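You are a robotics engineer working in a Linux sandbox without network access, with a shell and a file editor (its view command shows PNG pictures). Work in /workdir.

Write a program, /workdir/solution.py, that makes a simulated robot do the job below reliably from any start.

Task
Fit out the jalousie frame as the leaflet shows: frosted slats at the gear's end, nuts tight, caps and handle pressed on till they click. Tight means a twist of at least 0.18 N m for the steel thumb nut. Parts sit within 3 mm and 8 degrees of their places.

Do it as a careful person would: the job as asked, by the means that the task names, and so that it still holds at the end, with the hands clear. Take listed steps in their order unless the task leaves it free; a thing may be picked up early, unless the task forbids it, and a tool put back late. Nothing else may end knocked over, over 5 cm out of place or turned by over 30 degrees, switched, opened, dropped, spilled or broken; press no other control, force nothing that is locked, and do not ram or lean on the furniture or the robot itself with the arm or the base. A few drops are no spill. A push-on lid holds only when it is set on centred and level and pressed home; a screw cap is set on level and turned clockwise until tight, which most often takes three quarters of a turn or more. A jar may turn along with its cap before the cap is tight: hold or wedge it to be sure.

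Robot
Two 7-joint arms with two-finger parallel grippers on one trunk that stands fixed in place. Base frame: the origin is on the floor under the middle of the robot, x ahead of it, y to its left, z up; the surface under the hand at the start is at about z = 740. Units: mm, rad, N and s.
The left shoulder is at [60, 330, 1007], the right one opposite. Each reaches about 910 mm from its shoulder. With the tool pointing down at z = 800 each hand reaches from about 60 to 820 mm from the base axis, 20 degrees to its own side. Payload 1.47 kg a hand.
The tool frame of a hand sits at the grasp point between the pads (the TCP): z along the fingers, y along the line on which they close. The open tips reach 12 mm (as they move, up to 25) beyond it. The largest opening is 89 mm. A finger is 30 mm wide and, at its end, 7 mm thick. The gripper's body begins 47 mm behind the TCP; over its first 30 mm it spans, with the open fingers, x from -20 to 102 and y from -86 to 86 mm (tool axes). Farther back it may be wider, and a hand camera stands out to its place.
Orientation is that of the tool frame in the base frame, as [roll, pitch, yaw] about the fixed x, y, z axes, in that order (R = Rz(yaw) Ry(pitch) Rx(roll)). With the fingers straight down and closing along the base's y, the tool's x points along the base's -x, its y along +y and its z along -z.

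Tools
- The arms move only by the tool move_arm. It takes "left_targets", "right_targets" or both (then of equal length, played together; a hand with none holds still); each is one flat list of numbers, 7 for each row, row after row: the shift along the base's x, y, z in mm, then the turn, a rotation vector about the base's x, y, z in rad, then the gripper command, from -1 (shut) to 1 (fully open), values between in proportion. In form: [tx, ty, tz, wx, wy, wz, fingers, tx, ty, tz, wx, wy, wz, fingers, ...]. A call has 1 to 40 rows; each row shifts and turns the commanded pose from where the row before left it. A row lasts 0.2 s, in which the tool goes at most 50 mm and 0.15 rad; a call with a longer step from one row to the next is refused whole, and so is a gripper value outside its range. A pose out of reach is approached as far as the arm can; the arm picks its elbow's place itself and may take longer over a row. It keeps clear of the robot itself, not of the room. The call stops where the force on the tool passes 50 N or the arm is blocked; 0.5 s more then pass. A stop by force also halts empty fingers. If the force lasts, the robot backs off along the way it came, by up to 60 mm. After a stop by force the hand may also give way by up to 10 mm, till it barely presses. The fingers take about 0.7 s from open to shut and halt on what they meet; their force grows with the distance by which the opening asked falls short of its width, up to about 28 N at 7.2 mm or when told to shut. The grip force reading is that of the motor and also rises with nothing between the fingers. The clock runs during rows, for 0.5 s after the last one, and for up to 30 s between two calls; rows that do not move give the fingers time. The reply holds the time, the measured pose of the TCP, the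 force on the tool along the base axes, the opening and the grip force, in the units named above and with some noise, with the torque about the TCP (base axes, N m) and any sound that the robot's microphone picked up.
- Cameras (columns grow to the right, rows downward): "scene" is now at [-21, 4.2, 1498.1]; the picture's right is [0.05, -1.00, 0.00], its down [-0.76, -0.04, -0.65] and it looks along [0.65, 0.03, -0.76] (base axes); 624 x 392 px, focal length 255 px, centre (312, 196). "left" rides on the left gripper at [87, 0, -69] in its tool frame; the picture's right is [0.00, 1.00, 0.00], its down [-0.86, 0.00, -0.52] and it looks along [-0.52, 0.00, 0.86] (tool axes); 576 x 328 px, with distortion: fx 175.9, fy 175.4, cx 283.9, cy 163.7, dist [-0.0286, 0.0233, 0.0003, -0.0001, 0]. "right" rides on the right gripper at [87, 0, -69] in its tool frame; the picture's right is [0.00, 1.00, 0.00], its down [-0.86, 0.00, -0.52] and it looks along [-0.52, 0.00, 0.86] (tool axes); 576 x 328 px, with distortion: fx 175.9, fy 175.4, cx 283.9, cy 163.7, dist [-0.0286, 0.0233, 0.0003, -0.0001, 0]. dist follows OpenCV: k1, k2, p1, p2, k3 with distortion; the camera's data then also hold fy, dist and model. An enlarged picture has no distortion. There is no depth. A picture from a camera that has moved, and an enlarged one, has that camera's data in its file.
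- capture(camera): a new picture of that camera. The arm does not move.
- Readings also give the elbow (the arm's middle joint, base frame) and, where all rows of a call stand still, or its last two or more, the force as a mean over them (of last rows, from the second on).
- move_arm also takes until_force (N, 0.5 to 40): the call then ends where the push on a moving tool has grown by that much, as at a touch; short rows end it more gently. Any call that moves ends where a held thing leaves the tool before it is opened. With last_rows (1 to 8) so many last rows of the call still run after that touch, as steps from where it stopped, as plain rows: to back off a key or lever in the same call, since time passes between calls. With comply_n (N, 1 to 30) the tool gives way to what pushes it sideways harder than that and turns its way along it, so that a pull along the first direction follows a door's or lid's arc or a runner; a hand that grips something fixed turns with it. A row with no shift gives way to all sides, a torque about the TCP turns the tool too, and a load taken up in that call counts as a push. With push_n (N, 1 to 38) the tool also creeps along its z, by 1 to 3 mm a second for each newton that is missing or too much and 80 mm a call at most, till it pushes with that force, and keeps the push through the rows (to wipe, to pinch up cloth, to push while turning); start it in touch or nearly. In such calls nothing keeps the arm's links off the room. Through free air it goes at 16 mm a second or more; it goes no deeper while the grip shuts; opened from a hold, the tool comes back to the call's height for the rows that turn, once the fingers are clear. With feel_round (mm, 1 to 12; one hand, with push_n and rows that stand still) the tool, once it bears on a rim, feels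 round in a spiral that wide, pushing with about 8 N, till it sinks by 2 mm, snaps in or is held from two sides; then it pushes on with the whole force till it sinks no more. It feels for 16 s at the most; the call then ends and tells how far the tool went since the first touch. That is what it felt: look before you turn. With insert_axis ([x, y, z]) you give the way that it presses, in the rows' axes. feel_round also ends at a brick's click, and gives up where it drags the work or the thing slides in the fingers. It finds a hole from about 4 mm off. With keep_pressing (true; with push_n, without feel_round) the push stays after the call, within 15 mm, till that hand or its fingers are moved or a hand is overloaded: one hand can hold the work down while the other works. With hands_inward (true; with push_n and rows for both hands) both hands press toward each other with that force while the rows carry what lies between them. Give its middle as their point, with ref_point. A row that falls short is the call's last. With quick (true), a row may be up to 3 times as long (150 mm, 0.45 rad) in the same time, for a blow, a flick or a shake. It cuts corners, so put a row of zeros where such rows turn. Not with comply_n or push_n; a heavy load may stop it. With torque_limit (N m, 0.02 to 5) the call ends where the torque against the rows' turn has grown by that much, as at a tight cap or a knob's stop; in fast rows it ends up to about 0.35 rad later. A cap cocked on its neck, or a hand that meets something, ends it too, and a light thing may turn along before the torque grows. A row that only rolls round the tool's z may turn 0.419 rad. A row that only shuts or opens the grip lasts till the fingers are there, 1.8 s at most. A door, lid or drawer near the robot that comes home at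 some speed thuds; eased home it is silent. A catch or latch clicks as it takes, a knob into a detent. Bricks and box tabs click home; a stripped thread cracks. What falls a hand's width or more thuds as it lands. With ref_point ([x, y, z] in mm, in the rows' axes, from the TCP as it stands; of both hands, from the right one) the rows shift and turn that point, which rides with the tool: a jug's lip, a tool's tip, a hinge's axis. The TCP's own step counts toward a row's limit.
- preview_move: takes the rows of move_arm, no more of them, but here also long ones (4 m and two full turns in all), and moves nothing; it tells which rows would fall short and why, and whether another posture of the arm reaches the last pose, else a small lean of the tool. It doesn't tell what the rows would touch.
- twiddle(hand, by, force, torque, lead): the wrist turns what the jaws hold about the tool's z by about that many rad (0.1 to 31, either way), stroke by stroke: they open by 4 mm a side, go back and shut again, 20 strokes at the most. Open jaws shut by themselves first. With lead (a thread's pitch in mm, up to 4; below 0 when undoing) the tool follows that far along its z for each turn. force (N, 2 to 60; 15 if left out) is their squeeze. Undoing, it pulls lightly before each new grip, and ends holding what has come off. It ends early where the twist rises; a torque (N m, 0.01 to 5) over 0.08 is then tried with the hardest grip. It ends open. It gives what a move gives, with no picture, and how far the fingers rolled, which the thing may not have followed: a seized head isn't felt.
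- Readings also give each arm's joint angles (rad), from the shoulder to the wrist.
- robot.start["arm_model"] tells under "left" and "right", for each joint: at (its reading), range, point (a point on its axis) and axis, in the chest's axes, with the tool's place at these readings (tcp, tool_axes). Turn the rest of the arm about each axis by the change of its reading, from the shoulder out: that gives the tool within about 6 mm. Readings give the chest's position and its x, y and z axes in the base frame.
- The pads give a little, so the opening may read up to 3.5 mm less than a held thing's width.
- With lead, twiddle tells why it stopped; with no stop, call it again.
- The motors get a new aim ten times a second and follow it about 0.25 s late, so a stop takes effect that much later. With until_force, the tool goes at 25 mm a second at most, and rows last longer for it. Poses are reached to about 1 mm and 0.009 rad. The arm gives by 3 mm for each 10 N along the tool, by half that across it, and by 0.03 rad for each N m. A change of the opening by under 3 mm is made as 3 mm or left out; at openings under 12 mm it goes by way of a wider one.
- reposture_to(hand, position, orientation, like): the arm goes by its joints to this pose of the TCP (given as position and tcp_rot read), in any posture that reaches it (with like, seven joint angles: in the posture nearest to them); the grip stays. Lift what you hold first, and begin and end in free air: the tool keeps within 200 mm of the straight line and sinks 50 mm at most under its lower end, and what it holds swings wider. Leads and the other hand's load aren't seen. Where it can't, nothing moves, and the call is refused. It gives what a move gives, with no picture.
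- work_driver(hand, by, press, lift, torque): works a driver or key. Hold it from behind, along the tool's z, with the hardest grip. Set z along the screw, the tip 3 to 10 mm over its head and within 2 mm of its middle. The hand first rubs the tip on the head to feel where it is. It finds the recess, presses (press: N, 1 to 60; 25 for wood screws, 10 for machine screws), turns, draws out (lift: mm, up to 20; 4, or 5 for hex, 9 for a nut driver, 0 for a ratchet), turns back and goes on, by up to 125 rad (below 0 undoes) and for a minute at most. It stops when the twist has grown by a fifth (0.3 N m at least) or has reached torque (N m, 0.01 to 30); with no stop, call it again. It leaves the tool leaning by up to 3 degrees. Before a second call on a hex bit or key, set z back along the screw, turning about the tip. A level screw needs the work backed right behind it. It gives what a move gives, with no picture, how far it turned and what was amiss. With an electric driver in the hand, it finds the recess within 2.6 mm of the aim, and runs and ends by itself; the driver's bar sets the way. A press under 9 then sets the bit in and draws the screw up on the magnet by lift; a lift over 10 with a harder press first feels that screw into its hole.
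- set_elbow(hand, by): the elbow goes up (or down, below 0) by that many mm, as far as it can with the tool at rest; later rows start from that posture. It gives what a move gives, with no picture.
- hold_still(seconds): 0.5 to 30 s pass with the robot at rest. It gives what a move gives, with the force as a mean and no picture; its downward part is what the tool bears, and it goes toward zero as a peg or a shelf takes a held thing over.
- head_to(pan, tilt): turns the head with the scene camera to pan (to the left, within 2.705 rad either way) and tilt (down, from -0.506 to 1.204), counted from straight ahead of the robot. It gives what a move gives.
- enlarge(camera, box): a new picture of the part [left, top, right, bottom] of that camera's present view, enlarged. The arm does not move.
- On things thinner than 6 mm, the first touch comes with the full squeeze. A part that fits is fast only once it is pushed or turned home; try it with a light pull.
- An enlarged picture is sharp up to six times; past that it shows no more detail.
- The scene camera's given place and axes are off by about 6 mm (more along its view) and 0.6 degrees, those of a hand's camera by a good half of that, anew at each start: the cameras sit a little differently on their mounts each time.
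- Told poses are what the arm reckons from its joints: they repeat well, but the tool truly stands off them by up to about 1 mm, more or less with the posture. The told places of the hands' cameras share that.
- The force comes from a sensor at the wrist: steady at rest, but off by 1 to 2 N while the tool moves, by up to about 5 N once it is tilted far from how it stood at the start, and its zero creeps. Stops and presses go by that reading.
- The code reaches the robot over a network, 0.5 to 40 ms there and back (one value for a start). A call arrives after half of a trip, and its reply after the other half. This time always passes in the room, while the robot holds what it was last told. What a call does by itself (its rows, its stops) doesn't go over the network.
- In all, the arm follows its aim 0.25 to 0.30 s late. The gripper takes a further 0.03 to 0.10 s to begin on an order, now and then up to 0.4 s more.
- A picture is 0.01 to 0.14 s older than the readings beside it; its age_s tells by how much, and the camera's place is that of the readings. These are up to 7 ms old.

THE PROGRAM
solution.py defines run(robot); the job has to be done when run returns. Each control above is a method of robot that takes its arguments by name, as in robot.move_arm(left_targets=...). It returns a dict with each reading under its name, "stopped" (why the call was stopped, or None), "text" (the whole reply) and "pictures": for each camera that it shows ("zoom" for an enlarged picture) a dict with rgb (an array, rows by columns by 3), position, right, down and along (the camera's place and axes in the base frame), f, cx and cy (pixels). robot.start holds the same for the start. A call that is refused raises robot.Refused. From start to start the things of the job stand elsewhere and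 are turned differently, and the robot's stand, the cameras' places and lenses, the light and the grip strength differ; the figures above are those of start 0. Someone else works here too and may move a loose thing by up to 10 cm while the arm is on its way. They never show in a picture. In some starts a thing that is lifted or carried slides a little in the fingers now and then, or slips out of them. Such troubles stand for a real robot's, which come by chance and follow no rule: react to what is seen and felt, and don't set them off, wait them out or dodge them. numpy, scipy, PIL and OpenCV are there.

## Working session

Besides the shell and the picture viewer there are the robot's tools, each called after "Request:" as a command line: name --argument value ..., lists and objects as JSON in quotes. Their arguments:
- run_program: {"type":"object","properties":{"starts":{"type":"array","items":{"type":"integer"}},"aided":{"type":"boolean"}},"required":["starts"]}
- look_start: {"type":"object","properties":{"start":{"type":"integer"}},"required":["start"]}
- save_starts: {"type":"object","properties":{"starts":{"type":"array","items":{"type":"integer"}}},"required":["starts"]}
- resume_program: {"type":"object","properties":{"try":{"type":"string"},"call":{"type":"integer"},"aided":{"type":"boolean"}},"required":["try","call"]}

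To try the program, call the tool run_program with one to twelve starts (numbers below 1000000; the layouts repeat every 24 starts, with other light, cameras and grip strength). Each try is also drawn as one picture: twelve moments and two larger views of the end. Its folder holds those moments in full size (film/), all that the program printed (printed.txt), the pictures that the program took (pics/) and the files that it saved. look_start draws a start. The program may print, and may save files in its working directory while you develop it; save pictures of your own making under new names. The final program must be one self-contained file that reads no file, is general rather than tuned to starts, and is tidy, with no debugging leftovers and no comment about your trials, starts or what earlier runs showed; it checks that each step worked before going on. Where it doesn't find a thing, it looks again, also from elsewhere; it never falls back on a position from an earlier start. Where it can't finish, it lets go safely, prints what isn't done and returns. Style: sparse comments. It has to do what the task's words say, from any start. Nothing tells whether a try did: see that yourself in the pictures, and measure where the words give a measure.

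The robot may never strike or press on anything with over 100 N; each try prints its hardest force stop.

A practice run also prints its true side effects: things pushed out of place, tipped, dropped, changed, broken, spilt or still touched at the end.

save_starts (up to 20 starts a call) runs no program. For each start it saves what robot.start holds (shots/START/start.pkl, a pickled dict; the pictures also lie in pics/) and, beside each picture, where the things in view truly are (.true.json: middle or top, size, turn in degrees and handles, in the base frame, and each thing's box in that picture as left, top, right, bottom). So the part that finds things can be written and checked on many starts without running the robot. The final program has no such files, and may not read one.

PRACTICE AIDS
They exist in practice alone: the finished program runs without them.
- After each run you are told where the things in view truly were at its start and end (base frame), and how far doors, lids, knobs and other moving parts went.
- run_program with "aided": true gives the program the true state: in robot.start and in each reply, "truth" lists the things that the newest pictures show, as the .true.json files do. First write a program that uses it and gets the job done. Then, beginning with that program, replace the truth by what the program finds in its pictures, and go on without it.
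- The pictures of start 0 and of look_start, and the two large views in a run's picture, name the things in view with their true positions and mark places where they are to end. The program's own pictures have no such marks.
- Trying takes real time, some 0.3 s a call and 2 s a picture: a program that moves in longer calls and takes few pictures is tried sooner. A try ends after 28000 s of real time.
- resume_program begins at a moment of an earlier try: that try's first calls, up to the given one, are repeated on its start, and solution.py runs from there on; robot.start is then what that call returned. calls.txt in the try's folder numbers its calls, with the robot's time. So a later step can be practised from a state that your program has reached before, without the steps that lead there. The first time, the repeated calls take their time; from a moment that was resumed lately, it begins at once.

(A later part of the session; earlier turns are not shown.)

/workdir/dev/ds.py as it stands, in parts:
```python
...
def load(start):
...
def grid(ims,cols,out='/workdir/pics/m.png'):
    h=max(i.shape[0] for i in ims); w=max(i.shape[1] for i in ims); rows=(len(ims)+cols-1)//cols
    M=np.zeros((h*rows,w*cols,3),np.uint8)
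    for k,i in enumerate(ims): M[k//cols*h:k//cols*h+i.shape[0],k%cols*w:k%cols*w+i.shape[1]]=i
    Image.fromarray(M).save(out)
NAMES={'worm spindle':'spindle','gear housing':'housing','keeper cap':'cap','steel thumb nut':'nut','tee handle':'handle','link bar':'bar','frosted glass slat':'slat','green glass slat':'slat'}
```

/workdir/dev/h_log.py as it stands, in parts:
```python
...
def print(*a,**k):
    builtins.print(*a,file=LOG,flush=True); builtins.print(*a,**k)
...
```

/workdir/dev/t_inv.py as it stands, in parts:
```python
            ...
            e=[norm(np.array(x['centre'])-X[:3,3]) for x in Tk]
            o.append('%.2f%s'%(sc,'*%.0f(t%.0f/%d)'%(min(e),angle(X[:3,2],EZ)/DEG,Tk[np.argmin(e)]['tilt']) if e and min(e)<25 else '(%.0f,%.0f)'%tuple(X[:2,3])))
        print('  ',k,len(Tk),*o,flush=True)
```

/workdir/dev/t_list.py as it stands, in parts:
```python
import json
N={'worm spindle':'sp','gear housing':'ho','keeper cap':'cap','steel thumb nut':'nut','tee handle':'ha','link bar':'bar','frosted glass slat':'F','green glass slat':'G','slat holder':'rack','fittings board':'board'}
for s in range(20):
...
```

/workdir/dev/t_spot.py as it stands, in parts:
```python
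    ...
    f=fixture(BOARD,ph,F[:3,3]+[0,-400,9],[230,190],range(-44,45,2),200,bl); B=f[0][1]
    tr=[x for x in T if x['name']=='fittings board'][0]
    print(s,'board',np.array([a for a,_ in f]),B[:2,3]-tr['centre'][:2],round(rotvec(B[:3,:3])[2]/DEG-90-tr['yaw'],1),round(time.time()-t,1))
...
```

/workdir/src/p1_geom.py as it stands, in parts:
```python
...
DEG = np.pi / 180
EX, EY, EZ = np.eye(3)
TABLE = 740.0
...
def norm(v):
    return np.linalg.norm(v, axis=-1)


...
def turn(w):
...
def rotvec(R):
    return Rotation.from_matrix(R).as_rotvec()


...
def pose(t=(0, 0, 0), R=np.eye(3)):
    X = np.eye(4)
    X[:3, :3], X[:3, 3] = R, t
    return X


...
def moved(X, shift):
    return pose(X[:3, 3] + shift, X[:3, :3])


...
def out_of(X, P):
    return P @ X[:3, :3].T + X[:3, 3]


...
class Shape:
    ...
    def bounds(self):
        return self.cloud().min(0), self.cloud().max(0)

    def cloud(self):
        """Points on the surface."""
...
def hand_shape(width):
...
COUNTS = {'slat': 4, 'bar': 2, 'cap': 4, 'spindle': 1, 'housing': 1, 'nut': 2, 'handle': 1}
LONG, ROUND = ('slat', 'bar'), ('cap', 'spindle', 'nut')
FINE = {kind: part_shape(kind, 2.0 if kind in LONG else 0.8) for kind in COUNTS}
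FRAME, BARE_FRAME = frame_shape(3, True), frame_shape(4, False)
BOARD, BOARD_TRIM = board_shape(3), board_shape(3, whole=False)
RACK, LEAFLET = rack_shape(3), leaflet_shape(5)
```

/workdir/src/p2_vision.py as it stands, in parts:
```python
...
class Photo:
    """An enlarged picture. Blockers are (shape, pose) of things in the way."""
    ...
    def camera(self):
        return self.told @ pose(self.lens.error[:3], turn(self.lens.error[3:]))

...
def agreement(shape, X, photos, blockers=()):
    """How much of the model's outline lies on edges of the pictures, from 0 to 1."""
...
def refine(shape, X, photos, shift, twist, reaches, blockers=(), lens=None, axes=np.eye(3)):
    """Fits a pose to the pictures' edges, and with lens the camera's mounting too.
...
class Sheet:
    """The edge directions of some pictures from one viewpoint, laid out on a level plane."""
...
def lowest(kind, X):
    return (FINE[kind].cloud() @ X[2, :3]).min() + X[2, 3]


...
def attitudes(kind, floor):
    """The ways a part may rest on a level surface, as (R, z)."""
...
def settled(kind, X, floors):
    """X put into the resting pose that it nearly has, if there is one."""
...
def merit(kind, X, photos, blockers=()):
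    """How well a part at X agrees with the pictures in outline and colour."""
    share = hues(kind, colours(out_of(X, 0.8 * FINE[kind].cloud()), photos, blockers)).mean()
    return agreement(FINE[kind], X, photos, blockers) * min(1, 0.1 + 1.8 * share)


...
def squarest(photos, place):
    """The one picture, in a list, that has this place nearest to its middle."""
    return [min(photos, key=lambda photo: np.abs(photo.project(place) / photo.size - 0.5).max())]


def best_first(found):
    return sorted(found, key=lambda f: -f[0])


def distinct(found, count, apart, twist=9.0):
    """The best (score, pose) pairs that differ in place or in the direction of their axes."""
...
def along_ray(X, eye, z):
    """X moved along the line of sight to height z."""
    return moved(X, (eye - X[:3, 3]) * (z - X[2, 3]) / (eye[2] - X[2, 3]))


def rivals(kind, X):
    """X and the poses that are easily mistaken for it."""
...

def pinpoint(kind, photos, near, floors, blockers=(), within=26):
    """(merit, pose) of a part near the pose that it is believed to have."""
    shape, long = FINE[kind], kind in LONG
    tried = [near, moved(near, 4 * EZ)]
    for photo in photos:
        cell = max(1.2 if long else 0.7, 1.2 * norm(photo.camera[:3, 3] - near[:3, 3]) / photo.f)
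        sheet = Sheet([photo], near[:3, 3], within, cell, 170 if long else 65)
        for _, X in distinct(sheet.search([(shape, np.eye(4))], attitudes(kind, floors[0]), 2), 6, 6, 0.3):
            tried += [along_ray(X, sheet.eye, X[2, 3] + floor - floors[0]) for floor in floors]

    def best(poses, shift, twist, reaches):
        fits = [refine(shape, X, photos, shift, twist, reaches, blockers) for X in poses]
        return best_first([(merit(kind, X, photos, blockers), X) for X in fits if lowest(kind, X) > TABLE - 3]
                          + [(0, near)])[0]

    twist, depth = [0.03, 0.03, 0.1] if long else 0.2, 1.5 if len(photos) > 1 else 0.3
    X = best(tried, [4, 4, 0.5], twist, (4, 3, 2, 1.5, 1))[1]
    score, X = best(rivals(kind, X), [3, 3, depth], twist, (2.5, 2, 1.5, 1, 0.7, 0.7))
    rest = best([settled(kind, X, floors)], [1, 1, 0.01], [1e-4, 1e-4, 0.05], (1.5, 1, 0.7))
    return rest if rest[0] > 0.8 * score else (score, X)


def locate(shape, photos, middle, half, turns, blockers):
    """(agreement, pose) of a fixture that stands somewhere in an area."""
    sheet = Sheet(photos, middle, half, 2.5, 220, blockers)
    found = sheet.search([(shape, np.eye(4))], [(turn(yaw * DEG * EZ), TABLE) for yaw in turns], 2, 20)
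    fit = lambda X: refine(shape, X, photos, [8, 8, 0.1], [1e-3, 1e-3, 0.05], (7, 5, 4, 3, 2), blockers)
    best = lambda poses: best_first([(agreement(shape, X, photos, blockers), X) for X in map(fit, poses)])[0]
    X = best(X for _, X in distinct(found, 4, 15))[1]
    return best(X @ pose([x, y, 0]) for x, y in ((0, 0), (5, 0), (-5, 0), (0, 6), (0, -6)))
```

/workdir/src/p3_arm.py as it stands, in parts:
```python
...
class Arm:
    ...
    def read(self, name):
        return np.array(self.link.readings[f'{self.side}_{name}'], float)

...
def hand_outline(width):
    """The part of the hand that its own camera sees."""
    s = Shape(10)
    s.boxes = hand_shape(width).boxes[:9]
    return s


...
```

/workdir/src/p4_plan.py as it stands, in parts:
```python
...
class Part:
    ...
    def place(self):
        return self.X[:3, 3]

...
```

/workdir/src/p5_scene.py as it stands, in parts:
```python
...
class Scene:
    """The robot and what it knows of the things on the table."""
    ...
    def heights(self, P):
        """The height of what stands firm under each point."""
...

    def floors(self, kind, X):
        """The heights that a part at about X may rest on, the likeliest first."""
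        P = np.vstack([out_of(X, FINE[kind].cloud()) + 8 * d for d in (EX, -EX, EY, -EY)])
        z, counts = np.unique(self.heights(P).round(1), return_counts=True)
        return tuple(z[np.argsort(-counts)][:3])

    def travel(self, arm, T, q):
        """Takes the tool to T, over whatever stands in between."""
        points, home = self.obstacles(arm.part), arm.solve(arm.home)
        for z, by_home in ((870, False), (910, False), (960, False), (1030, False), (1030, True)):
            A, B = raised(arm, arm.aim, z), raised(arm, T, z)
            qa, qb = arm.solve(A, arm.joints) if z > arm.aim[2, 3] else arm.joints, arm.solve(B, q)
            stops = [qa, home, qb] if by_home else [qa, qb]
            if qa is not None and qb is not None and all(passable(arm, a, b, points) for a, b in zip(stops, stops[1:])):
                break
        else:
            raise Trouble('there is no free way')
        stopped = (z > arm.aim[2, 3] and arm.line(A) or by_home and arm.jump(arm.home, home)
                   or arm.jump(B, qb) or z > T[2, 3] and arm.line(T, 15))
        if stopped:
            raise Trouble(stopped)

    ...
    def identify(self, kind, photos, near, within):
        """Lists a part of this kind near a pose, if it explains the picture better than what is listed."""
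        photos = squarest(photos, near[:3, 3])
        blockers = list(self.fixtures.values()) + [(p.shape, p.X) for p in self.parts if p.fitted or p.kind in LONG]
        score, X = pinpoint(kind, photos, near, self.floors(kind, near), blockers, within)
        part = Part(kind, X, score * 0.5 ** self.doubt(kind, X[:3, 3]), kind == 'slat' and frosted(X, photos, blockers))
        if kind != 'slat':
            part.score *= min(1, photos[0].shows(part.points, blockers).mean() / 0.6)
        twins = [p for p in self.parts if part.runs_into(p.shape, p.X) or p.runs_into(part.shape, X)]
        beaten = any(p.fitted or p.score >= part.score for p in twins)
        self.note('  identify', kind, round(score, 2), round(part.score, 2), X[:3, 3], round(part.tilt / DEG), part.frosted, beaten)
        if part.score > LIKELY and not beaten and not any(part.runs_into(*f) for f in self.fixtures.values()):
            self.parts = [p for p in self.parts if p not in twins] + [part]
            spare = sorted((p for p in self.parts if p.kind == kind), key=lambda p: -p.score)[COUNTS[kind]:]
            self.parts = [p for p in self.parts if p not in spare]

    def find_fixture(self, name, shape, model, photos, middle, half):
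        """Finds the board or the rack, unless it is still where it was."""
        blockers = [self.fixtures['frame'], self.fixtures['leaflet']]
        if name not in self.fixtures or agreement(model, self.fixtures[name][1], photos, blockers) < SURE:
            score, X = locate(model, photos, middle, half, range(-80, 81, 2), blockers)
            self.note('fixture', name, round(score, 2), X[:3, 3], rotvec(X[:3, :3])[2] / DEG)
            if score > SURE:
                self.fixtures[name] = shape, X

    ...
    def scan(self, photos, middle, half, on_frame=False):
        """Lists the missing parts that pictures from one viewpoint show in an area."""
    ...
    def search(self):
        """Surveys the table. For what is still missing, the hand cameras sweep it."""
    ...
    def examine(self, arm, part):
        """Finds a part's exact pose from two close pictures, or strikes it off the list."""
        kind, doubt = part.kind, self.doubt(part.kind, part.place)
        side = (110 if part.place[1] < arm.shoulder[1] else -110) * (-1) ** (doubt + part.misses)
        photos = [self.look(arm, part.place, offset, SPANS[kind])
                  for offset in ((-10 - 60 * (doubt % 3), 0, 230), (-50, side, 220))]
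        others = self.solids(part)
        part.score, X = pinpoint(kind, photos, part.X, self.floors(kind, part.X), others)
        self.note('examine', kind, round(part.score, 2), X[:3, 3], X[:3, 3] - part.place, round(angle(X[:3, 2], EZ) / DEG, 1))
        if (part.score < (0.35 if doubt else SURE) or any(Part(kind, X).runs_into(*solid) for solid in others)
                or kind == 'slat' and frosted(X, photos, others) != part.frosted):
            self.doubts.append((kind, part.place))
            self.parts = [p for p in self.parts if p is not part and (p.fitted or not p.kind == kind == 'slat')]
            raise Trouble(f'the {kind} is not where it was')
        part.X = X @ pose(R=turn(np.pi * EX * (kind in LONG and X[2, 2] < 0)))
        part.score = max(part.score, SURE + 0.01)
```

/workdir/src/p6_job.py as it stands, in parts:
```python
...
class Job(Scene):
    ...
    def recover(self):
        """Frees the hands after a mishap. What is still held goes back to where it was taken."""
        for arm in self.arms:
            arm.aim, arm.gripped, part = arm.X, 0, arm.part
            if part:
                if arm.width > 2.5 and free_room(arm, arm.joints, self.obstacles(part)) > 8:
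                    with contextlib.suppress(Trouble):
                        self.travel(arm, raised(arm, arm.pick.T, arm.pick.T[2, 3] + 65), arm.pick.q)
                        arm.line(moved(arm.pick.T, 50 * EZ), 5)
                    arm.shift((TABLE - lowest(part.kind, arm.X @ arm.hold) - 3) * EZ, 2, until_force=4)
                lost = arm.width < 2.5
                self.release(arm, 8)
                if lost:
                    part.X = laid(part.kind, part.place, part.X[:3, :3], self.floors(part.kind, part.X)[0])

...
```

```bash
cd /workdir && python3 - <<'E'
p='src/p2_vision.py'; s=open(p).read()
i=s.index("def pinpoint("); j=s.index("def locate(")
s=s[:i]+'''def grounded(kind, X, eye, heights):
    """The poses along the line of sight in which a part at X neither floats nor sinks in."""
    footprint = (0.55 if kind == 'slat' else 0.75) * FINE[kind].cloud()
    path = [along_ray(X, eye, X[2, 3] - lowest(kind, X) + TABLE + z) for z in (0, 10, 20, 35, 50)]
    floors, found = np.unique(np.round([heights(out_of(Y, footprint)).max() for Y in path], 1)), []
    for floor in floors:
        Y = along_ray(X, eye, X[2, 3] - lowest(kind, X) + floor)
        found.append((-abs(heights(out_of(Y, footprint)).max() - floor), Y))
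    return [Y for misfit, Y in found if misfit > max(m for m, _ in found) - 1]


def pinpoint(kind, photos, near, heights, blockers=(), within=26):
    """(merit, pose) of a part near the pose that it is believed to have."""
    shape, long, stereo = FINE[kind], kind in LONG, len(photos) > 1
    tried = [near, moved(near, 4 * EZ)] * stereo
    for photo in photos:
        cell = max(1.2 if long else 0.7, 1.2 * norm(photo.camera[:3, 3] - near[:3, 3]) / photo.f)
        sheet = Sheet([photo], near[:3, 3], within, cell, 170 if long else 65)
        floor = np.median(heights(out_of(near, shape.cloud())))
        for _, X in distinct(sheet.search([(shape, np.eye(4))], attitudes(kind, round(floor)), 2), 6, 6, 0.3):
            tried += grounded(kind, X, sheet.eye, heights)

    def best(poses, shift, twist, reaches):
        fits = [refine(shape, X, photos, shift, twist, reaches, blockers) for X in poses]
        return best_first([(merit(kind, X, photos, blockers), X) for X in fits if lowest(kind, X) > TABLE - 3]
                          + [(0, near)])[0]

    twist = [0.03, 0.03, 0.1] if long else 0.2
    X = best(tried, [4, 4, 0.5], twist, (4, 3, 2, 1.5, 1))[1]
    score, X = best(rivals(kind, X), [3, 3, 1.5 if stereo else 0.3], twist, (2.5, 2, 1.5, 1, 0.7, 0.7))
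    floors = np.unique(heights(out_of(X, shape.cloud())))
    rest = best([settled(kind, X, floors)], [1, 1, 0.01], [1e-4, 1e-4, 0.05], (1.5, 1, 0.7))
    return rest if rest[0] > 0.8 * score else (score, X)


def locate(shape, photos, middle, half, blockers):
    """(agreement, pose) of a fixture that stands somewhere in an area."""
    counts, found = np.ceil(np.ones(2) * half / 230).astype(int), []
    turns = [(turn(yaw * DEG * EZ), TABLE) for yaw in range(-80, 81, 2)]
    for cell in np.ndindex(*counts):
        centre = np.r_[middle[:2] + half * ((2 * np.array(cell) + 1) / counts - 1), TABLE + 0.7 * shape.bounds()[1][2]]
        sheet = Sheet(photos, centre, half / counts, 2.5, 200, blockers)
        found += sheet.search([(shape, np.eye(4))], turns, 2, 20)
    fit = lambda X: refine(shape, X, photos, [12, 12, 0.1], [1e-3, 1e-3, 0.05], (9, 7, 5, 4, 3, 2), blockers)
    best = lambda poses: best_first([(agreement(shape, X, photos, blockers), X) for X in map(fit, poses)])[0]
    X = best(X for _, X in distinct(found, 5, 15))[1]
    return best(X @ pose([x, y, 0]) for x, y in ((0, 0), (5, 0), (-5, 0), (0, 10), (0, -10), (0, 21), (0, -21)))
'''
open(p,'w').write(s)
p='src/p5_scene.py'; s=open(p).read()
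i=s.index("    def floors(self"); j=s.index("    def travel(")
s=s[:i]+s[j:]
s=s.replace("self.floors(kind, near)","self.heights").replace("self.floors(kind, part.X)","self.heights")
s=s.replace("locate(model, photos, middle, half, range(-80, 81, 2), blockers)","locate(model, photos, middle, half, blockers)")
open(p,'w').write(s)
p='src/p6_job.py'; s=open(p).read()
s=s.replace("self.floors(part.kind, part.X)[0])","self.heights(part.points).max())")
open(p,'w').write(s)
E
cat > dev/rec.py <<'E'
from ds import *
import json
class Fake:
    Refused=RuntimeError
    def __init__(s): s.start=pickle.load(open('/workdir/shots/0/start.pkl','rb'))
VERB=[int(os.environ.get('V',0))]
def note(self,*a):
    if VERB[0]: print('[%3.0f]'%time.process_time(),*a,flush=True)
Scene.note=note
def rec(start):
    d=pickle.load(open(sorted(glob.glob(f'/workdir/runs/*_start{start}/data.pkl'))[-1],'rb'))
    job=Job(Fake()); L={'scene':job.lens,'left':job.left.lens,'right':job.right.lens}
    for k,(e,g) in d['lens'].items(): L[k].error,L[k].grey=e,g
    job.fixtures={'frame':(FRAME,d['fix']['frame']),'leaflet':(LEAFLET,d['fix']['leaflet'])}
    def ph(x):
        p=dict(x['pic']); p['rgb']=cv2.imdecode(p['rgb'],1)
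        bl=[(hand_shape(w),X) for X,w in x['hands'].values()] if x['cam']=='scene' else [(hand_outline(x['hands'][x['cam']][1]),x['hands'][x['cam']][0])]
        return Photo(p,L[x['cam']],bl)
    d['get']=lambda tag:[ph(x) for x in d['data'] if x['tag']==tag]
    d['tags']=list(dict.fromkeys(x['tag'] for x in d['data']))
    d['T']=json.load(open(f'/workdir/dev/truth{start%24}.json'))['T']
    return job,d
def report(job,T):
    for k in COUNTS:
        Tk=[x for x in T if NAMES.get(x['name'])==k]; o=[]
        for p in [p for p in job.parts if p.kind==k]:
            e=[norm(np.array(x['centre'])-p.place) for x in Tk]; t=Tk[np.argmin(e)]
            o.append('%.2f%s%s'%(p.score,'*%.0f'%min(e)+('(t%.0f/%d)'%(p.tilt/DEG,t['tilt']) if abs(p.tilt/DEG-t['tilt'])>6 else '') if min(e)<22 else 'FALSE(%.0f,%.0f)'%tuple(p.place[:2]),' COLOUR' if k=='slat' and p.frosted!=('frost' in t['name']) else ''))
        print('  ',k,*o,'MISSING'*(len(o)<len(Tk)),end=';')
    print(flush=True)
E
cat > dev/t_scan.py <<'E'
from rec import *
for s in map(int,sys.argv[1:]):
    job,d=rec(s); t=time.time()
    job.scan(d['get']('tile'),out_of(job.frame,np.array([-20,-20,0])),np.array([400,675]))
    e=lambda n,m:job.fixtures[n][1][:2,3]-[x for x in d['T'] if x['name']==m][0]['centre'][:2] if n in job.fixtures else None
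    print(s,'%.0fs'%(time.time()-t),'rack',e('rack','slat holder'),'board',e('board','fittings board')); report(job,d['T'])
E
cd dev; export OMP_NUM_THREADS=1; (python3 t_scan.py 24 27 28 29 31 34 > /tmp/a.txt 2>&1 & python3 t_scan.py 36 37 39 40 41 43 > /tmp/b.txt 2>&1; wait); cat /tmp/a.txt /tmp/b.txt
```

```text
24 79s rack [-0.67 -0.53] board [-0.36 -1.32]
   slat 0.71*2 0.77*1 0.79*2 0.86*1 ;   bar 0.56*2 MISSING;   cap 0.55*2 0.61*1(t180/0) 0.61*2 0.61*3 ;   spindle 0.54*2 ;   housing MISSING;   nut 0.56*1 0.56*2 ;   handle 0.47FALSE(798,-240) ;
27 75s rack [-1.13 -0.28] board [-0.36 -0.55]
   slat 0.73*2 0.76FALSE(600,301) COLOUR 0.87FALSE(648,291) COLOUR 0.77*1 ;   bar 0.58*1 MISSING;   cap 0.64*1 0.60*1 0.61*2(t180/0) 0.59*1(t180/0) ;   spindle 0.47*1 ;   housing 0.59*1 ;   nut 0.51*3(t62/76) 0.43*2 ;   handle 0.57*3(t86/93) ;
28 59s rack [-0.29  1.08] board [0.64 2.08]
   slat 0.82*2 0.88*1 0.83*2 0.88*2 ;   bar 0.65*2 0.63*2 ;   cap 0.65*2 0.65*1 0.61*3(t180/0) 0.65*2 ;   spindle MISSING;   housing 0.62*3 ;   nut 0.49*10(t49/0) 0.53*3 ;   handle 0.46*2 ;
29 55s rack [-0.29  0.83] board [ 1.37 -0.64]
   slat 0.84*1 0.87*1 0.83*1 0.88*1 ;   bar 0.64*2 0.68*2 ;   cap 0.65*2 0.67*3 0.65*1(t180/0) 0.64*0(t180/0) ;   spindle 0.44*0 ;   housing 0.60*1 ;   nut 0.59*3 0.48*3 ;   handle 0.48*3 ;
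31 83s rack [-2.06 -0.84] board [1.27 0.14]
   slat 0.73*3 0.75*3 0.66*3 0.78*3 ;   bar 0.66*1 MISSING;   cap 0.64*2 0.64*1 0.64*3 0.61*1(t180/0) ;   spindle 0.23*19(t102/81) ;   housing 0.61*2 ;   nut 0.53*2 0.43FALSE(691,-275) ;   handle 0.51*6(t98/112) ;
34 50s rack [-0.87 -0.38] board [1.34 0.34]
   slat 0.89*1 0.92*1 0.86*2 0.92*2 ;   bar 0.65*2 0.68*1 ;   cap 0.66*2 0.66*3 0.65*1(t180/0) 0.61*2 ;   spindle 0.61*2 ;   housing 0.61*1 ;   nut 0.60*2 0.44FALSE(657,-452) ;   handle 0.74*1 ;
36 54s rack [-1.88  0.43] board [0.59 0.28]
   slat 0.83*2 0.89*1 0.81*2 0.80FALSE(701,436) COLOUR ;   bar 0.62*1 0.65*1 ;   cap 0.52*1 0.68*1 0.70*1 0.64*1 ;   spindle 0.61*1 ;   housing 0.57*5 ;   nut 0.64*1 0.46*2 ;   handle 0.48*4(t82/92) ;
37 54s rack [-0.8   0.87] board [0.61 0.74]
   slat 0.86*1 0.87*1 0.84*1 0.85*1 ;   bar 0.61*1 0.63*1 ;   cap 0.63*1(t180/0) 0.66*2 0.64*2 0.66*2 ;   spindle 0.59*1 ;   housing 0.52*1 ;   nut 0.63*1 0.49FALSE(905,239) ;   handle 0.53*1 ;
39 60s rack [-1.39 -1.79] board [ 0.06 -0.48]
   slat 0.64*3 0.78*5 0.75*5 0.79*4 ;   bar 0.61*1 0.23FALSE(552,-224) ;   cap 0.63*1(t180/0) 0.65*0 0.66*0 0.60*1 ;   spindle 0.55*1 ;   housing 0.65*2 ;   nut 0.61*1 0.58*6 ;   handle 0.50*2 ;
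40 59s rack [-0.69  0.41] board [0.75 0.5 ]
   slat 0.89*1 0.90*1 0.87*1 0.90*1 ;   bar 0.65*1 MISSING;   cap 0.65*3 0.61*1(t180/0) 0.64*2 0.59*3 ;   spindle 0.58*1 ;   housing 0.60*1 ;   nut 0.64*2 0.47*3 ;   handle 0.52*7(t106/112) ;
41 74s rack [ 45.38 -21.55] board [-0.61  0.1 ]
   slat 0.85*1 0.73*6 COLOUR 0.84*2 MISSING;   bar 0.23FALSE(808,-158) MISSING;   cap 0.55*1 0.67*1 0.65*0 0.63*1(t180/0) ;   spindle 0.51*1 ;   housing 0.60*2 ;   nut 0.50FALSE(801,-99) 0.48FALSE(609,-97) ;   handle 0.62*1 ;
43 68s rack [-0.2  -1.21] board [-0.04  0.72]
   slat 0.73*2 0.75*2 0.73*2 0.79*2 ;   bar MISSING;   cap 0.62*1 0.62*1 0.61*2(t180/0) 0.59*1 ;   spindle 0.61*1 ;   housing 0.63*1 ;   nut 0.57*1 0.56*0 ;   handle 0.43*3(t90/112) ;
```

```bash
cd /workdir/dev; export OMP_NUM_THREADS=1; cat > t_bar.py <<'E'
from rec import *
for s in map(int,sys.argv[1:]):
    job,d=rec(s); ph=d['get']('tile'); T=d['T']
    def tp(t): return pose(np.array(t['centre'],float),turn((t['yaw']+90)*DEG*EZ))
    B=tp([x for x in T if x['name']=='fittings board'][0]); B[2,3]=TABLE; job.fixtures['board']=BOARD,B
    B=tp([x for x in T if x['name']=='slat holder'][0]); B[2,3]=TABLE; job.fixtures['rack']=RACK,B
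    bl=[(BOARD_TRIM if shape is BOARD else shape, X) for shape, X in job.fixtures.values()]
    bars=[moved(tp(x),.5*EZ) for x in T if 'bar' in x['name']]
    print(s,'true',[(b[:2,3],round(merit('bar',refine(FINE['bar'],b,squarest(ph,b[:3,3]),[2,2,.1],.02,(2,1.5,1)),squarest(ph,b[:3,3]),list(job.fixtures.values())),2)) for b in bars])
    for z,b2 in((0,bl),(20,bl),(20,[b for b in bl if b[0] is not BOARD_TRIM])):
        sheet=Sheet(ph,out_of(job.frame,np.array([-20,-20,z])),np.array([400,675]),1.6,130,b2)
        f=distinct(sheet.search([(FINE['bar'], np.eye(4))], attitudes('bar', TABLE+z*.8), 3), 6, 20)
        print('  ',z,*['%.2f(%.0f,%.0f y%.0f)'%(sc,*X[:2,3],rotvec(X[:3,:3])[2]/DEG) for sc,X in f])
E
python3 t_bar.py 24 40 41 43
```

```text
24 true [(array([ 625., -187.]), np.float64(0.57)), (array([ 629., -239.]), np.float64(0.57))]
   0 0.43(619,-176 y6) 0.40(641,-250 y4) 0.39(625,-363 y4) 0.39(648,-362 y4) 0.37(819,440 y88) 0.36(820,496 y88)
   20 0.46(628,-243 y4) 0.44(547,424 y88) 0.43(603,-171 y6) 0.43(625,-190 y4) 0.43(545,398 y88) 0.40(604,-354 y4)
   20 0.46(628,-243 y4) 0.44(547,424 y88) 0.43(603,-171 y6) 0.43(625,-190 y4) 0.43(545,398 y88) 0.40(604,-354 y4)
40 true [(array([ 685., -217.]), np.float64(0.7)), (array([ 685., -269.]), np.float64(0.67))]
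   0 0.48(702,-279 y0) 0.48(693,-202 y0) 0.47(685,-183 y0) 0.42(672,-391 y2) 0.37(827,542 y122) 0.36(651,-392 y4)
   20 0.54(686,-271 y0) 0.46(848,89 y90) 0.45(654,-178 y0) 0.45(846,67 y90) 0.45(846,33 y90) 0.45(845,-7 y88)
   20 0.54(686,-271 y0) 0.46(848,89 y90) 0.45(654,-178 y0) 0.45(846,67 y90) 0.45(846,33 y90) 0.45(845,-7 y88)
41 true [(array([ 702., -105.]), np.float64(0.65)), (array([ 702., -157.]), np.float64(0.6))]
   0 0.51(719,-91 y0) 0.45(684,-278 y178) 0.42(692,-93 y2) 0.37(663,-86 y174) 0.35(775,490 y62) 0.34(800,539 y62)
   20 0.51(714,-88 y0) 0.50(703,-158 y0) 0.45(692,-88 y178) 0.42(666,-272 y178) 0.38(533,531 y62) 0.35(736,-82 y6)
   20 0.51(714,-88 y0) 0.50(703,-158 y0) 0.45(692,-88 y178) 0.42(666,-272 y178) 0.38(533,531 y62) 0.35(736,-82 y6)
43 true [(array([ 730., -201.]), np.float64(0.64)), (array([ 732., -253.]), np.float64(0.61))]
   0 0.45(722,-168 y2) 0.43(746,-166 y2) 0.40(749,-188 y4) 0.38(714,-187 y4) 0.35(797,453 y92) 0.35(797,477 y92)
   20 0.52(733,-254 y2) 0.45(520,424 y92) 0.44(694,-163 y2) 0.42(733,-182 y4) 0.40(522,381 y92) 0.39(898,-57 y90)
   20 0.52(733,-254 y2) 0.45(520,424 y92) 0.44(694,-163 y2) 0.42(733,-182 y4) 0.40(522,381 y92) 0.39(898,-57 y90)
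```

```bash
cd /workdir/dev; export OMP_NUM_THREADS=1; cat > t_show.py <<'E'
from rec import *
ims=[]
for s in map(int,sys.argv[1:]):
    job,d=rec(s); ph=d['get']('tile')
    for n in('fittings board','slat holder'):
        c=np.array([x for x in d['T'] if x['name']==n][0]['centre'],float)
        ims.append(squarest(ph,c)[0].rgb)
grid(ims,2)
E
python3 t_show.py 41 27
```

```text
(no output)
```

View /workdir/pics/m.png

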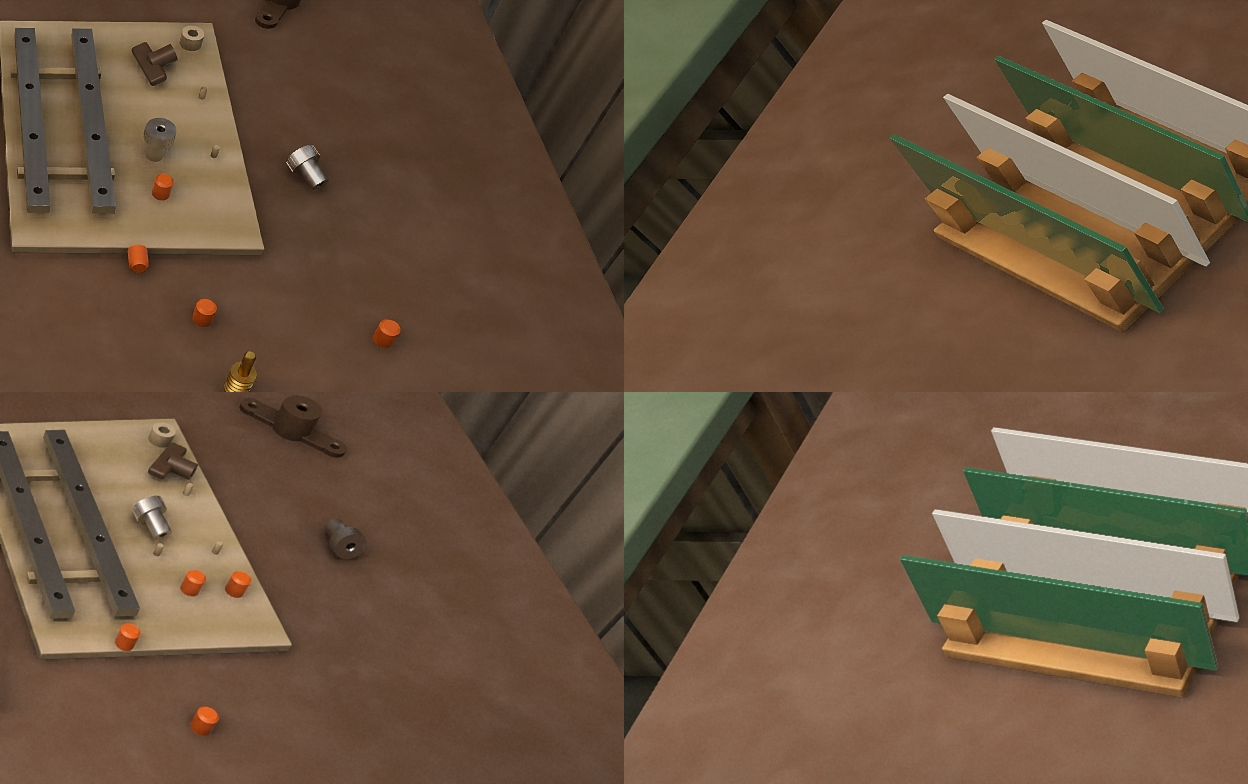

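```bash
cd /workdir; ls; ls src dev; wc -l src/*; cat build.sh; cat src/p1_geom.py
```

```text
__pycache__
build.sh
dev
old
pics
runs
shots
solution.py
src
start0
dev:
bench.py
cal.py
cal0.pkl
cal1.pkl
cal10.pkl
cal11.pkl
cal2.pkl
cal3.pkl
cal4.pkl
cal5.pkl
cal6.pkl
cal7.pkl
cal8.pkl
cal9.pkl
dimfit.py
ds.py
fit_big.py
fit_frame.py
fit_parts.py
frame_par.pkl
h_base.py
h_collect.py
h_log.py
h_mech.py
h_mech2.py
h_rec.py
h_refuse.py
h_survey.py
kin.py
lib0.py
mont.py
rec.py
t_bar.py
t_cal.py
t_close.py
t_col.py
t_dims.py
t_far.py
t_fr.py
t_frame0.py
t_h.py
t_h2.py
t_ik.py
t_inv.py
t_leaf.py
t_list.py
t_plan.py
t_scan.py
t_seed.py
t_show.py
t_spot.py
t_table.py
t_view.py
tri.py
truth0.json
truth1.json
truth10.json
truth11.json
truth12.json
truth13.json
truth14.json
truth15.json
truth16.json
truth17.json
truth18.json
truth19.json
truth2.json
truth3.json
truth4.json
truth5.json
truth6.json
truth7.json
truth8.json
truth9.json
vis.py

src:
p1_geom.py
p2_vision.py
p3_arm.py
p4_plan.py
p5_scene.py
p6_job.py
  316 src/p1_geom.py
  356 src/p2_vision.py
  198 src/p3_arm.py
  224 src/p4_plan.py
  253 src/p5_scene.py
  357 src/p6_job.py
 1704 total
#!/bin/bash
cd /workdir; cat src/p[1-9]*.py "$@" > solution.py; python3 -m py_compile solution.py && wc -l solution.py
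"""Fits out the jalousie frame in the leaflet's order.

Things are found by matching edge models to pictures. Grasps are chosen by
reach and clearance, and every joint is checked by depth, force or sound.
"""
import contextlib
import functools
import itertools

import cv2
import numpy as np
from scipy.spatial.transform import Rotation

DEG = np.pi / 180
EX, EY, EZ = np.eye(3)
TABLE = 740.0


class Trouble(Exception):
    """A step did not work."""


# Geometry. Poses are 4 x 4 matrices.

def norm(v):
    return np.linalg.norm(v, axis=-1)


def unit(v):
    return v / np.maximum(norm(v), 1e-12)[..., None]


def turn(w):
    a = np.sqrt(w[0] ** 2 + w[1] ** 2 + w[2] ** 2)
    if a < 1e-12:
        return np.eye(3)
    x, y, z = w[0] / a, w[1] / a, w[2] / a
    K = np.array([[0, -z, y], [z, 0, -x], [-y, x, 0]])
    return np.eye(3) + np.sin(a) * K + (1 - np.cos(a)) * K @ K


def rotvec(R):
    return Rotation.from_matrix(R).as_rotvec()


def angle(a, b):
    return np.arccos(np.clip(unit(a) @ unit(b), -1, 1))


def swing(a, b):
    """The shortest rotation that takes direction a to b."""
    return turn(unit(np.cross(a, b)) * angle(a, b))


def pose(t=(0, 0, 0), R=np.eye(3)):
    X = np.eye(4)
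    X[:3, :3], X[:3, 3] = R, t
    return X


def inverse(X):
    return pose(-X[:3, 3] @ X[:3, :3], X[:3, :3].T)


def moved(X, shift):
    return pose(X[:3, 3] + shift, X[:3, :3])


def into(X, P):
    return (P - X[:3, 3]) @ X[:3, :3]


def out_of(X, P):
    return P @ X[:3, :3].T + X[:3, 3]


def pointing(yaw, lean=0.0):
    """Fingers down, the camera's side toward yaw, the fingertips leaning that way."""
    return turn(yaw * EZ) @ turn(-lean * EY) @ np.diag([1.0, -1, -1])


class Shape:
    """Boxes and upright rods: their edges for matching, their bulk for hiding and clearance."""

    def __init__(self, step):
        self.step = step
        self.P, self.T = np.zeros((0, 3)), np.zeros((0, 3))
        self.boxes, self.rods, self.pillows = [], [], []
        self.skin = None

    def add(self, P, T):
        self.P, self.T = np.vstack([self.P, P]), np.vstack([self.T, np.broadcast_to(T, P.shape)])

    def spread(self, a, b):
        n = int(norm(b - a) / self.step + 0.7)
        return a + np.outer((np.arange(n) + 0.5) / max(n, 1), b - a)

    def line(self, a, b):
        a, b = np.array(a, float), np.array(b, float)
        self.add(self.spread(a, b), unit(b - a))

    def ring(self, x, y, z, r):
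        a = np.linspace(0, 2 * np.pi, max(12, int(2 * np.pi * r / self.step)), endpoint=False)
        c, s = np.cos(a), np.sin(a)
        self.add(np.c_[x + r * c, y + r * s, z + 0 * a], np.c_[-s, c, 0 * a])

    def box(self, a, b, edges='all'):
        lo, hi = np.minimum(a, b).astype(float), np.maximum(a, b).astype(float)
        self.boxes.append((lo, hi))
        for k, u, v in itertools.product(range(3), (lo, hi), (lo, hi)):
            a = lo.copy()
            a[k - 1], a[k - 2] = u[k - 1], v[k - 2]
            b = np.where(np.arange(3) == k, hi, a)
            if {'all': True, 'upper': b[2] == hi[2], 'top': a[2] == hi[2], 'none': False}[edges]:
                self.line(a, b)

    def rod(self, x, y, z0, z1, r, rims=(0, 1)):
        self.rods.append((x, y, z0, z1, r))
        for k in rims:
            self.ring(x, y, (z0, z1)[k], r)

    def pillow(self, lo, hi, r):
        lo, hi = np.array(lo, float), np.array(hi, float)
        self.pillows.append((lo + r, hi - r, r))
        self.boxes.append((lo + 0.3 * r, hi - 0.3 * r))

    def outline(self, eye):
        """Points and tangents of the edges seen from eye."""
        P, T = [self.P], [self.T]
        for x, y, z0, z1, r in self.rods:
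            e = eye[:2] - (x, y)
            c = r / max(norm(e), r)
            e = unit(e)
            for side in (-1, 1):
                q = (x, y) + r * (c * e + side * np.sqrt(1 - c * c) * np.array([-e[1], e[0]]))
                P.append(self.spread(np.r_[q, z0], np.r_[q, z1]))
                T.append(np.broadcast_to(EZ, P[-1].shape))
        for (lo, hi, r), axis, side in itertools.product(self.pillows, np.eye(3), (-1, 1)):
            n = side * unit(np.cross(axis, eye - (lo + hi) / 2))
            corner = np.where(n > 0, hi, lo)
            P.append(self.spread(np.where(axis, lo, corner), np.where(axis, hi, corner)) + r * n)
            T.append(np.broadcast_to(axis, P[-1].shape))
        P, T = np.vstack(P), np.vstack(T)
        seen = ~self.hides(P, eye)
        return P[seen], T[seen]

    def hides(self, P, eye, skin=0.12):
        d = eye - P
        d = np.where(np.abs(d) < 1e-9, 1e-9, d)
        hidden = np.zeros(len(P), bool)
        for lo, hi in self.boxes:
            a, b = (lo + skin - P) / d, (hi - skin - P) / d
            hidden |= np.maximum(np.minimum(a, b).max(1), 0) < np.minimum(np.maximum(a, b).min(1), 1)
        A = d[:, 0] ** 2 + d[:, 1] ** 2
        for x, y, z0, z1, r in self.rods:
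            u, v = P[:, 0] - x, P[:, 1] - y
            B = u * d[:, 0] + v * d[:, 1]
            w = np.sqrt(np.maximum(B * B - A * (u * u + v * v - (r - skin) ** 2), 0))
            a, b = (z0 + skin - P[:, 2]) / d[:, 2], (z1 - skin - P[:, 2]) / d[:, 2]
            enter = np.maximum(np.maximum((-B - w) / A, np.minimum(a, b)), 0)
            hidden |= enter < np.minimum(np.minimum((w - B) / A, np.maximum(a, b)), 1)
        return hidden

    def distance(self, P):
        d = np.full(len(P), 1e4)
        for lo, hi in self.boxes:
            q = np.maximum(lo - P, P - hi)
            d = np.minimum(d, norm(np.maximum(q, 0)) + np.minimum(q.max(1), 0))
        for x, y, z0, z1, r in self.rods:
            q = np.c_[np.hypot(P[:, 0] - x, P[:, 1] - y) - r, np.maximum(z0 - P[:, 2], P[:, 2] - z1)]
            d = np.minimum(d, norm(np.maximum(q, 0)) + np.minimum(q.max(1), 0))
        return d

    def bounds(self):
        return self.cloud().min(0), self.cloud().max(0)

    def cloud(self):
        """Points on the surface."""
        if self.skin is None:
            ticks = lambda a, b: np.linspace(a, b, int((b - a) / max(4, (b - a) / 32)) + 2)
            points = []
            for lo, hi in self.boxes:
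                G = np.stack(np.meshgrid(*map(ticks, lo, hi)), -1).reshape(-1, 3)
                points.append(G[((G == lo) | (G == hi)).any(1)])
            for x, y, z0, z1, r in self.rods:
                a, z = np.meshgrid(np.linspace(0, 2 * np.pi, 8 + 4 * int(r / 3), endpoint=False), ticks(z0, z1))
                points.append(np.c_[x + r * np.cos(a.ravel()), y + r * np.sin(a.ravel()), z.ravel()])
            self.skin = np.vstack(points)
        return self.skin


# Models. Fixtures have their origin on the table, parts in their middle.

ROWS, SLOTS = (-90, -30, 30, 90), (-75, -25, 25, 75)
PIN_Y, JAMB_TOP, PLATE_TOP = 145, 40, 20
GEAR, STUD_X = np.array([-85.0, -200, 0]), 40


def frame_shape(step, pins):
    s = Shape(step)
    s.box([-139.8, -159.7, 0], [-30.2, -225, PLATE_TOP], 'upper')
    for side in (-1, 1):
        s.box([-139.8, side * 125, 0], [139.8, side * 159.7, JAMB_TOP], 'upper')
        s.box([side * 122.2, -125, 0], [side * 139.8, 125, 29.2], 'top')
        for end in (-1, 1):
            s.box([end * 139.8, side * 55.4, 0], [end * 157.7, side * 104.6, 17], 'top')
        for x in ROWS:
            s.box([x - 7, side * 104, 0], [x + 7, side * 125, 72], 'none')
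    if pins:
        s.step = 1.0
        s.ring(*GEAR[:2], PLATE_TOP, 4.5)
        tips = [(x, y, JAMB_TOP, 61.7 if abs(x) > 60 else 53) for x in ROWS for y in (-PIN_Y, PIN_Y)]
        for x, y, foot, top in tips + [(GEAR[0] + d, GEAR[1], PLATE_TOP, 40) for d in (-STUD_X, STUD_X)]:
            s.rod(x, y, foot, top - 1, 2.8, rims=())
            s.ring(x, y, top, 1.8)
    return s


def board_shape(step, whole=True):
    s = Shape(step)
    if whole:
        s.box([-134.8, -99.8, 0], [134.8, 99.8, 8.7], 'top')
    else:
        for u, v in itertools.product((-1, 1), (-1, 1)):
            s.box([u * 128, v * 93, 0], [u * 138, v * 103, 9], 'none')
    for x in (-60, 60):
        s.box([x - 3.6, 12, 9], [x + 3.6, 90, 16], 'none')
    s.rod(105, -75, 9, 22, 9.9)
    for x, y in ((-35, -75), (-35, -25), (39, -75)):
        s.rod(x, y, 9, 21, 2.5, rims=())
    return s


def rack_shape(step, filled=()):
    s = Shape(step)
    s.box([-100, -100, 0], [100, 100, 12], 'top')
    for x, u, v in itertools.product(SLOTS, (-1, 1), (-1, 1)):
        s.box([x + 3.7 * u, 72.4 * v, 12], [x + 16 * u, 97 * v, 42], 'top')
    for x in filled:
        s.box([x - 2.5, -119.8, 12], [x + 2.5, 119.8, 87])
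    return s


def leaflet_shape(step):
    s = Shape(step)
    s.box([0, -220, 0], [3, 220, 300], 'none')
    for a, b in (((-210, 0), (-210, 300)), ((210, 0), (210, 300)), ((-210, 0), (210, 0)), ((-210, 300), (210, 300))):
        s.line((0, *a), (0, *b))
    return s


def part_shape(kind, step):
    s = Shape(step)
    if kind == 'slat':
        s.box([-2.5, -119.8, -37.5], [2.5, 119.8, 37.5])
    elif kind == 'bar':
        s.box([-106, -9, -4.5], [106, 9, 4.5])
        for x in ROWS:
            s.ring(x, 0, 4.5, 3.2)
    elif kind == 'cap':
        s.rod(0, 0, -9, 7, 7.5)
        s.rod(0, 0, 7, 9, 5.5, rims=(1,))
        s.ring(0, 0, -9, 3.8)
    elif kind == 'spindle':
        s.rod(0, 0, -26.8, -15, 3.9)
        s.rod(0, 0, -15, 6, 8.9)
        s.rod(0, 0, 6, 26.6, 3.9)
        s.rod(0, 0, -28, 28, 2.8)
    elif kind == 'housing':
        s.rod(0, 0, -13.5, 13.5, 17)
        s.ring(0, 0, 13.5, 5.3)
        s.box([-34, -10, -13.5], [34, 10, -8.3], 'none')
        for side in (-1, 1):
            s.rod(side * STUD_X, 0, -13.5, -8.3, 10.5)
            s.ring(side * STUD_X, 0, -8.3, 4.4)
            for z in (-13.5, -8.3):
                s.line([-34, side * 10, z], [34, side * 10, z])
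    elif kind == 'nut':
        s.rod(0, 0, -16, 5, 7.5)
        s.rod(0, 0, 5, 16, 12.6)
        for z in (-16, 16):
            s.ring(0, 0, z, 3.5)
    elif kind == 'handle':
        s.rod(0, 0, -16, 6.3, 7.9)
        s.ring(0, 0, -16, 4.5)
        s.pillow([-23.9, -4, 2], [23.9, 4, 16], 3)
    return s


def tip_reach(width):
    """How far the fingertips stand beyond the TCP at this opening."""
    return np.sqrt(55 ** 2 - (width / 2 - 9) ** 2) - 29.9


@functools.lru_cache(None)
def hand_shape(width):
    s, h, tip = Shape(10), width / 2, tip_reach(width)
    for side in (-1, 1):
        s.box([-15.5, side * h, tip - 40], [15.5, side * (h + 7), tip], 'none')
        s.box([-8.5, side * h, tip - 40], [8.5, side * (h + 13.5), tip - 9], 'none')
        s.box([-14, side * h, tip - 56], [14, side * (h + 22), tip - 39], 'none')
        s.box([-14, side * h, tip - 90], [14, side * min(h + 50, 86), tip - 54], 'none')
    s.box([-27, -52, -80], [30, 52, -47], 'none')
    s.box([-57, -17, -122], [-30, 17, -79], 'none')
    s.box([-39, -52, -200], [39, 52, -80], 'none')
    s.box([30, -16, -128], [112, 16, -76], 'none')
    s.box([80, -16, -80], [103, 16, -65], 'none')
    return s


COUNTS = {'slat': 4, 'bar': 2, 'cap': 4, 'spindle': 1, 'housing': 1, 'nut': 2, 'handle': 1}
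LONG, ROUND = ('slat', 'bar'), ('cap', 'spindle', 'nut')
FINE = {kind: part_shape(kind, 2.0 if kind in LONG else 0.8) for kind in COUNTS}
FRAME, BARE_FRAME = frame_shape(3, True), frame_shape(4, False)
BOARD, BOARD_TRIM = board_shape(3), board_shape(3, whole=False)
RACK, LEAFLET = rack_shape(3), leaflet_shape(5)
```

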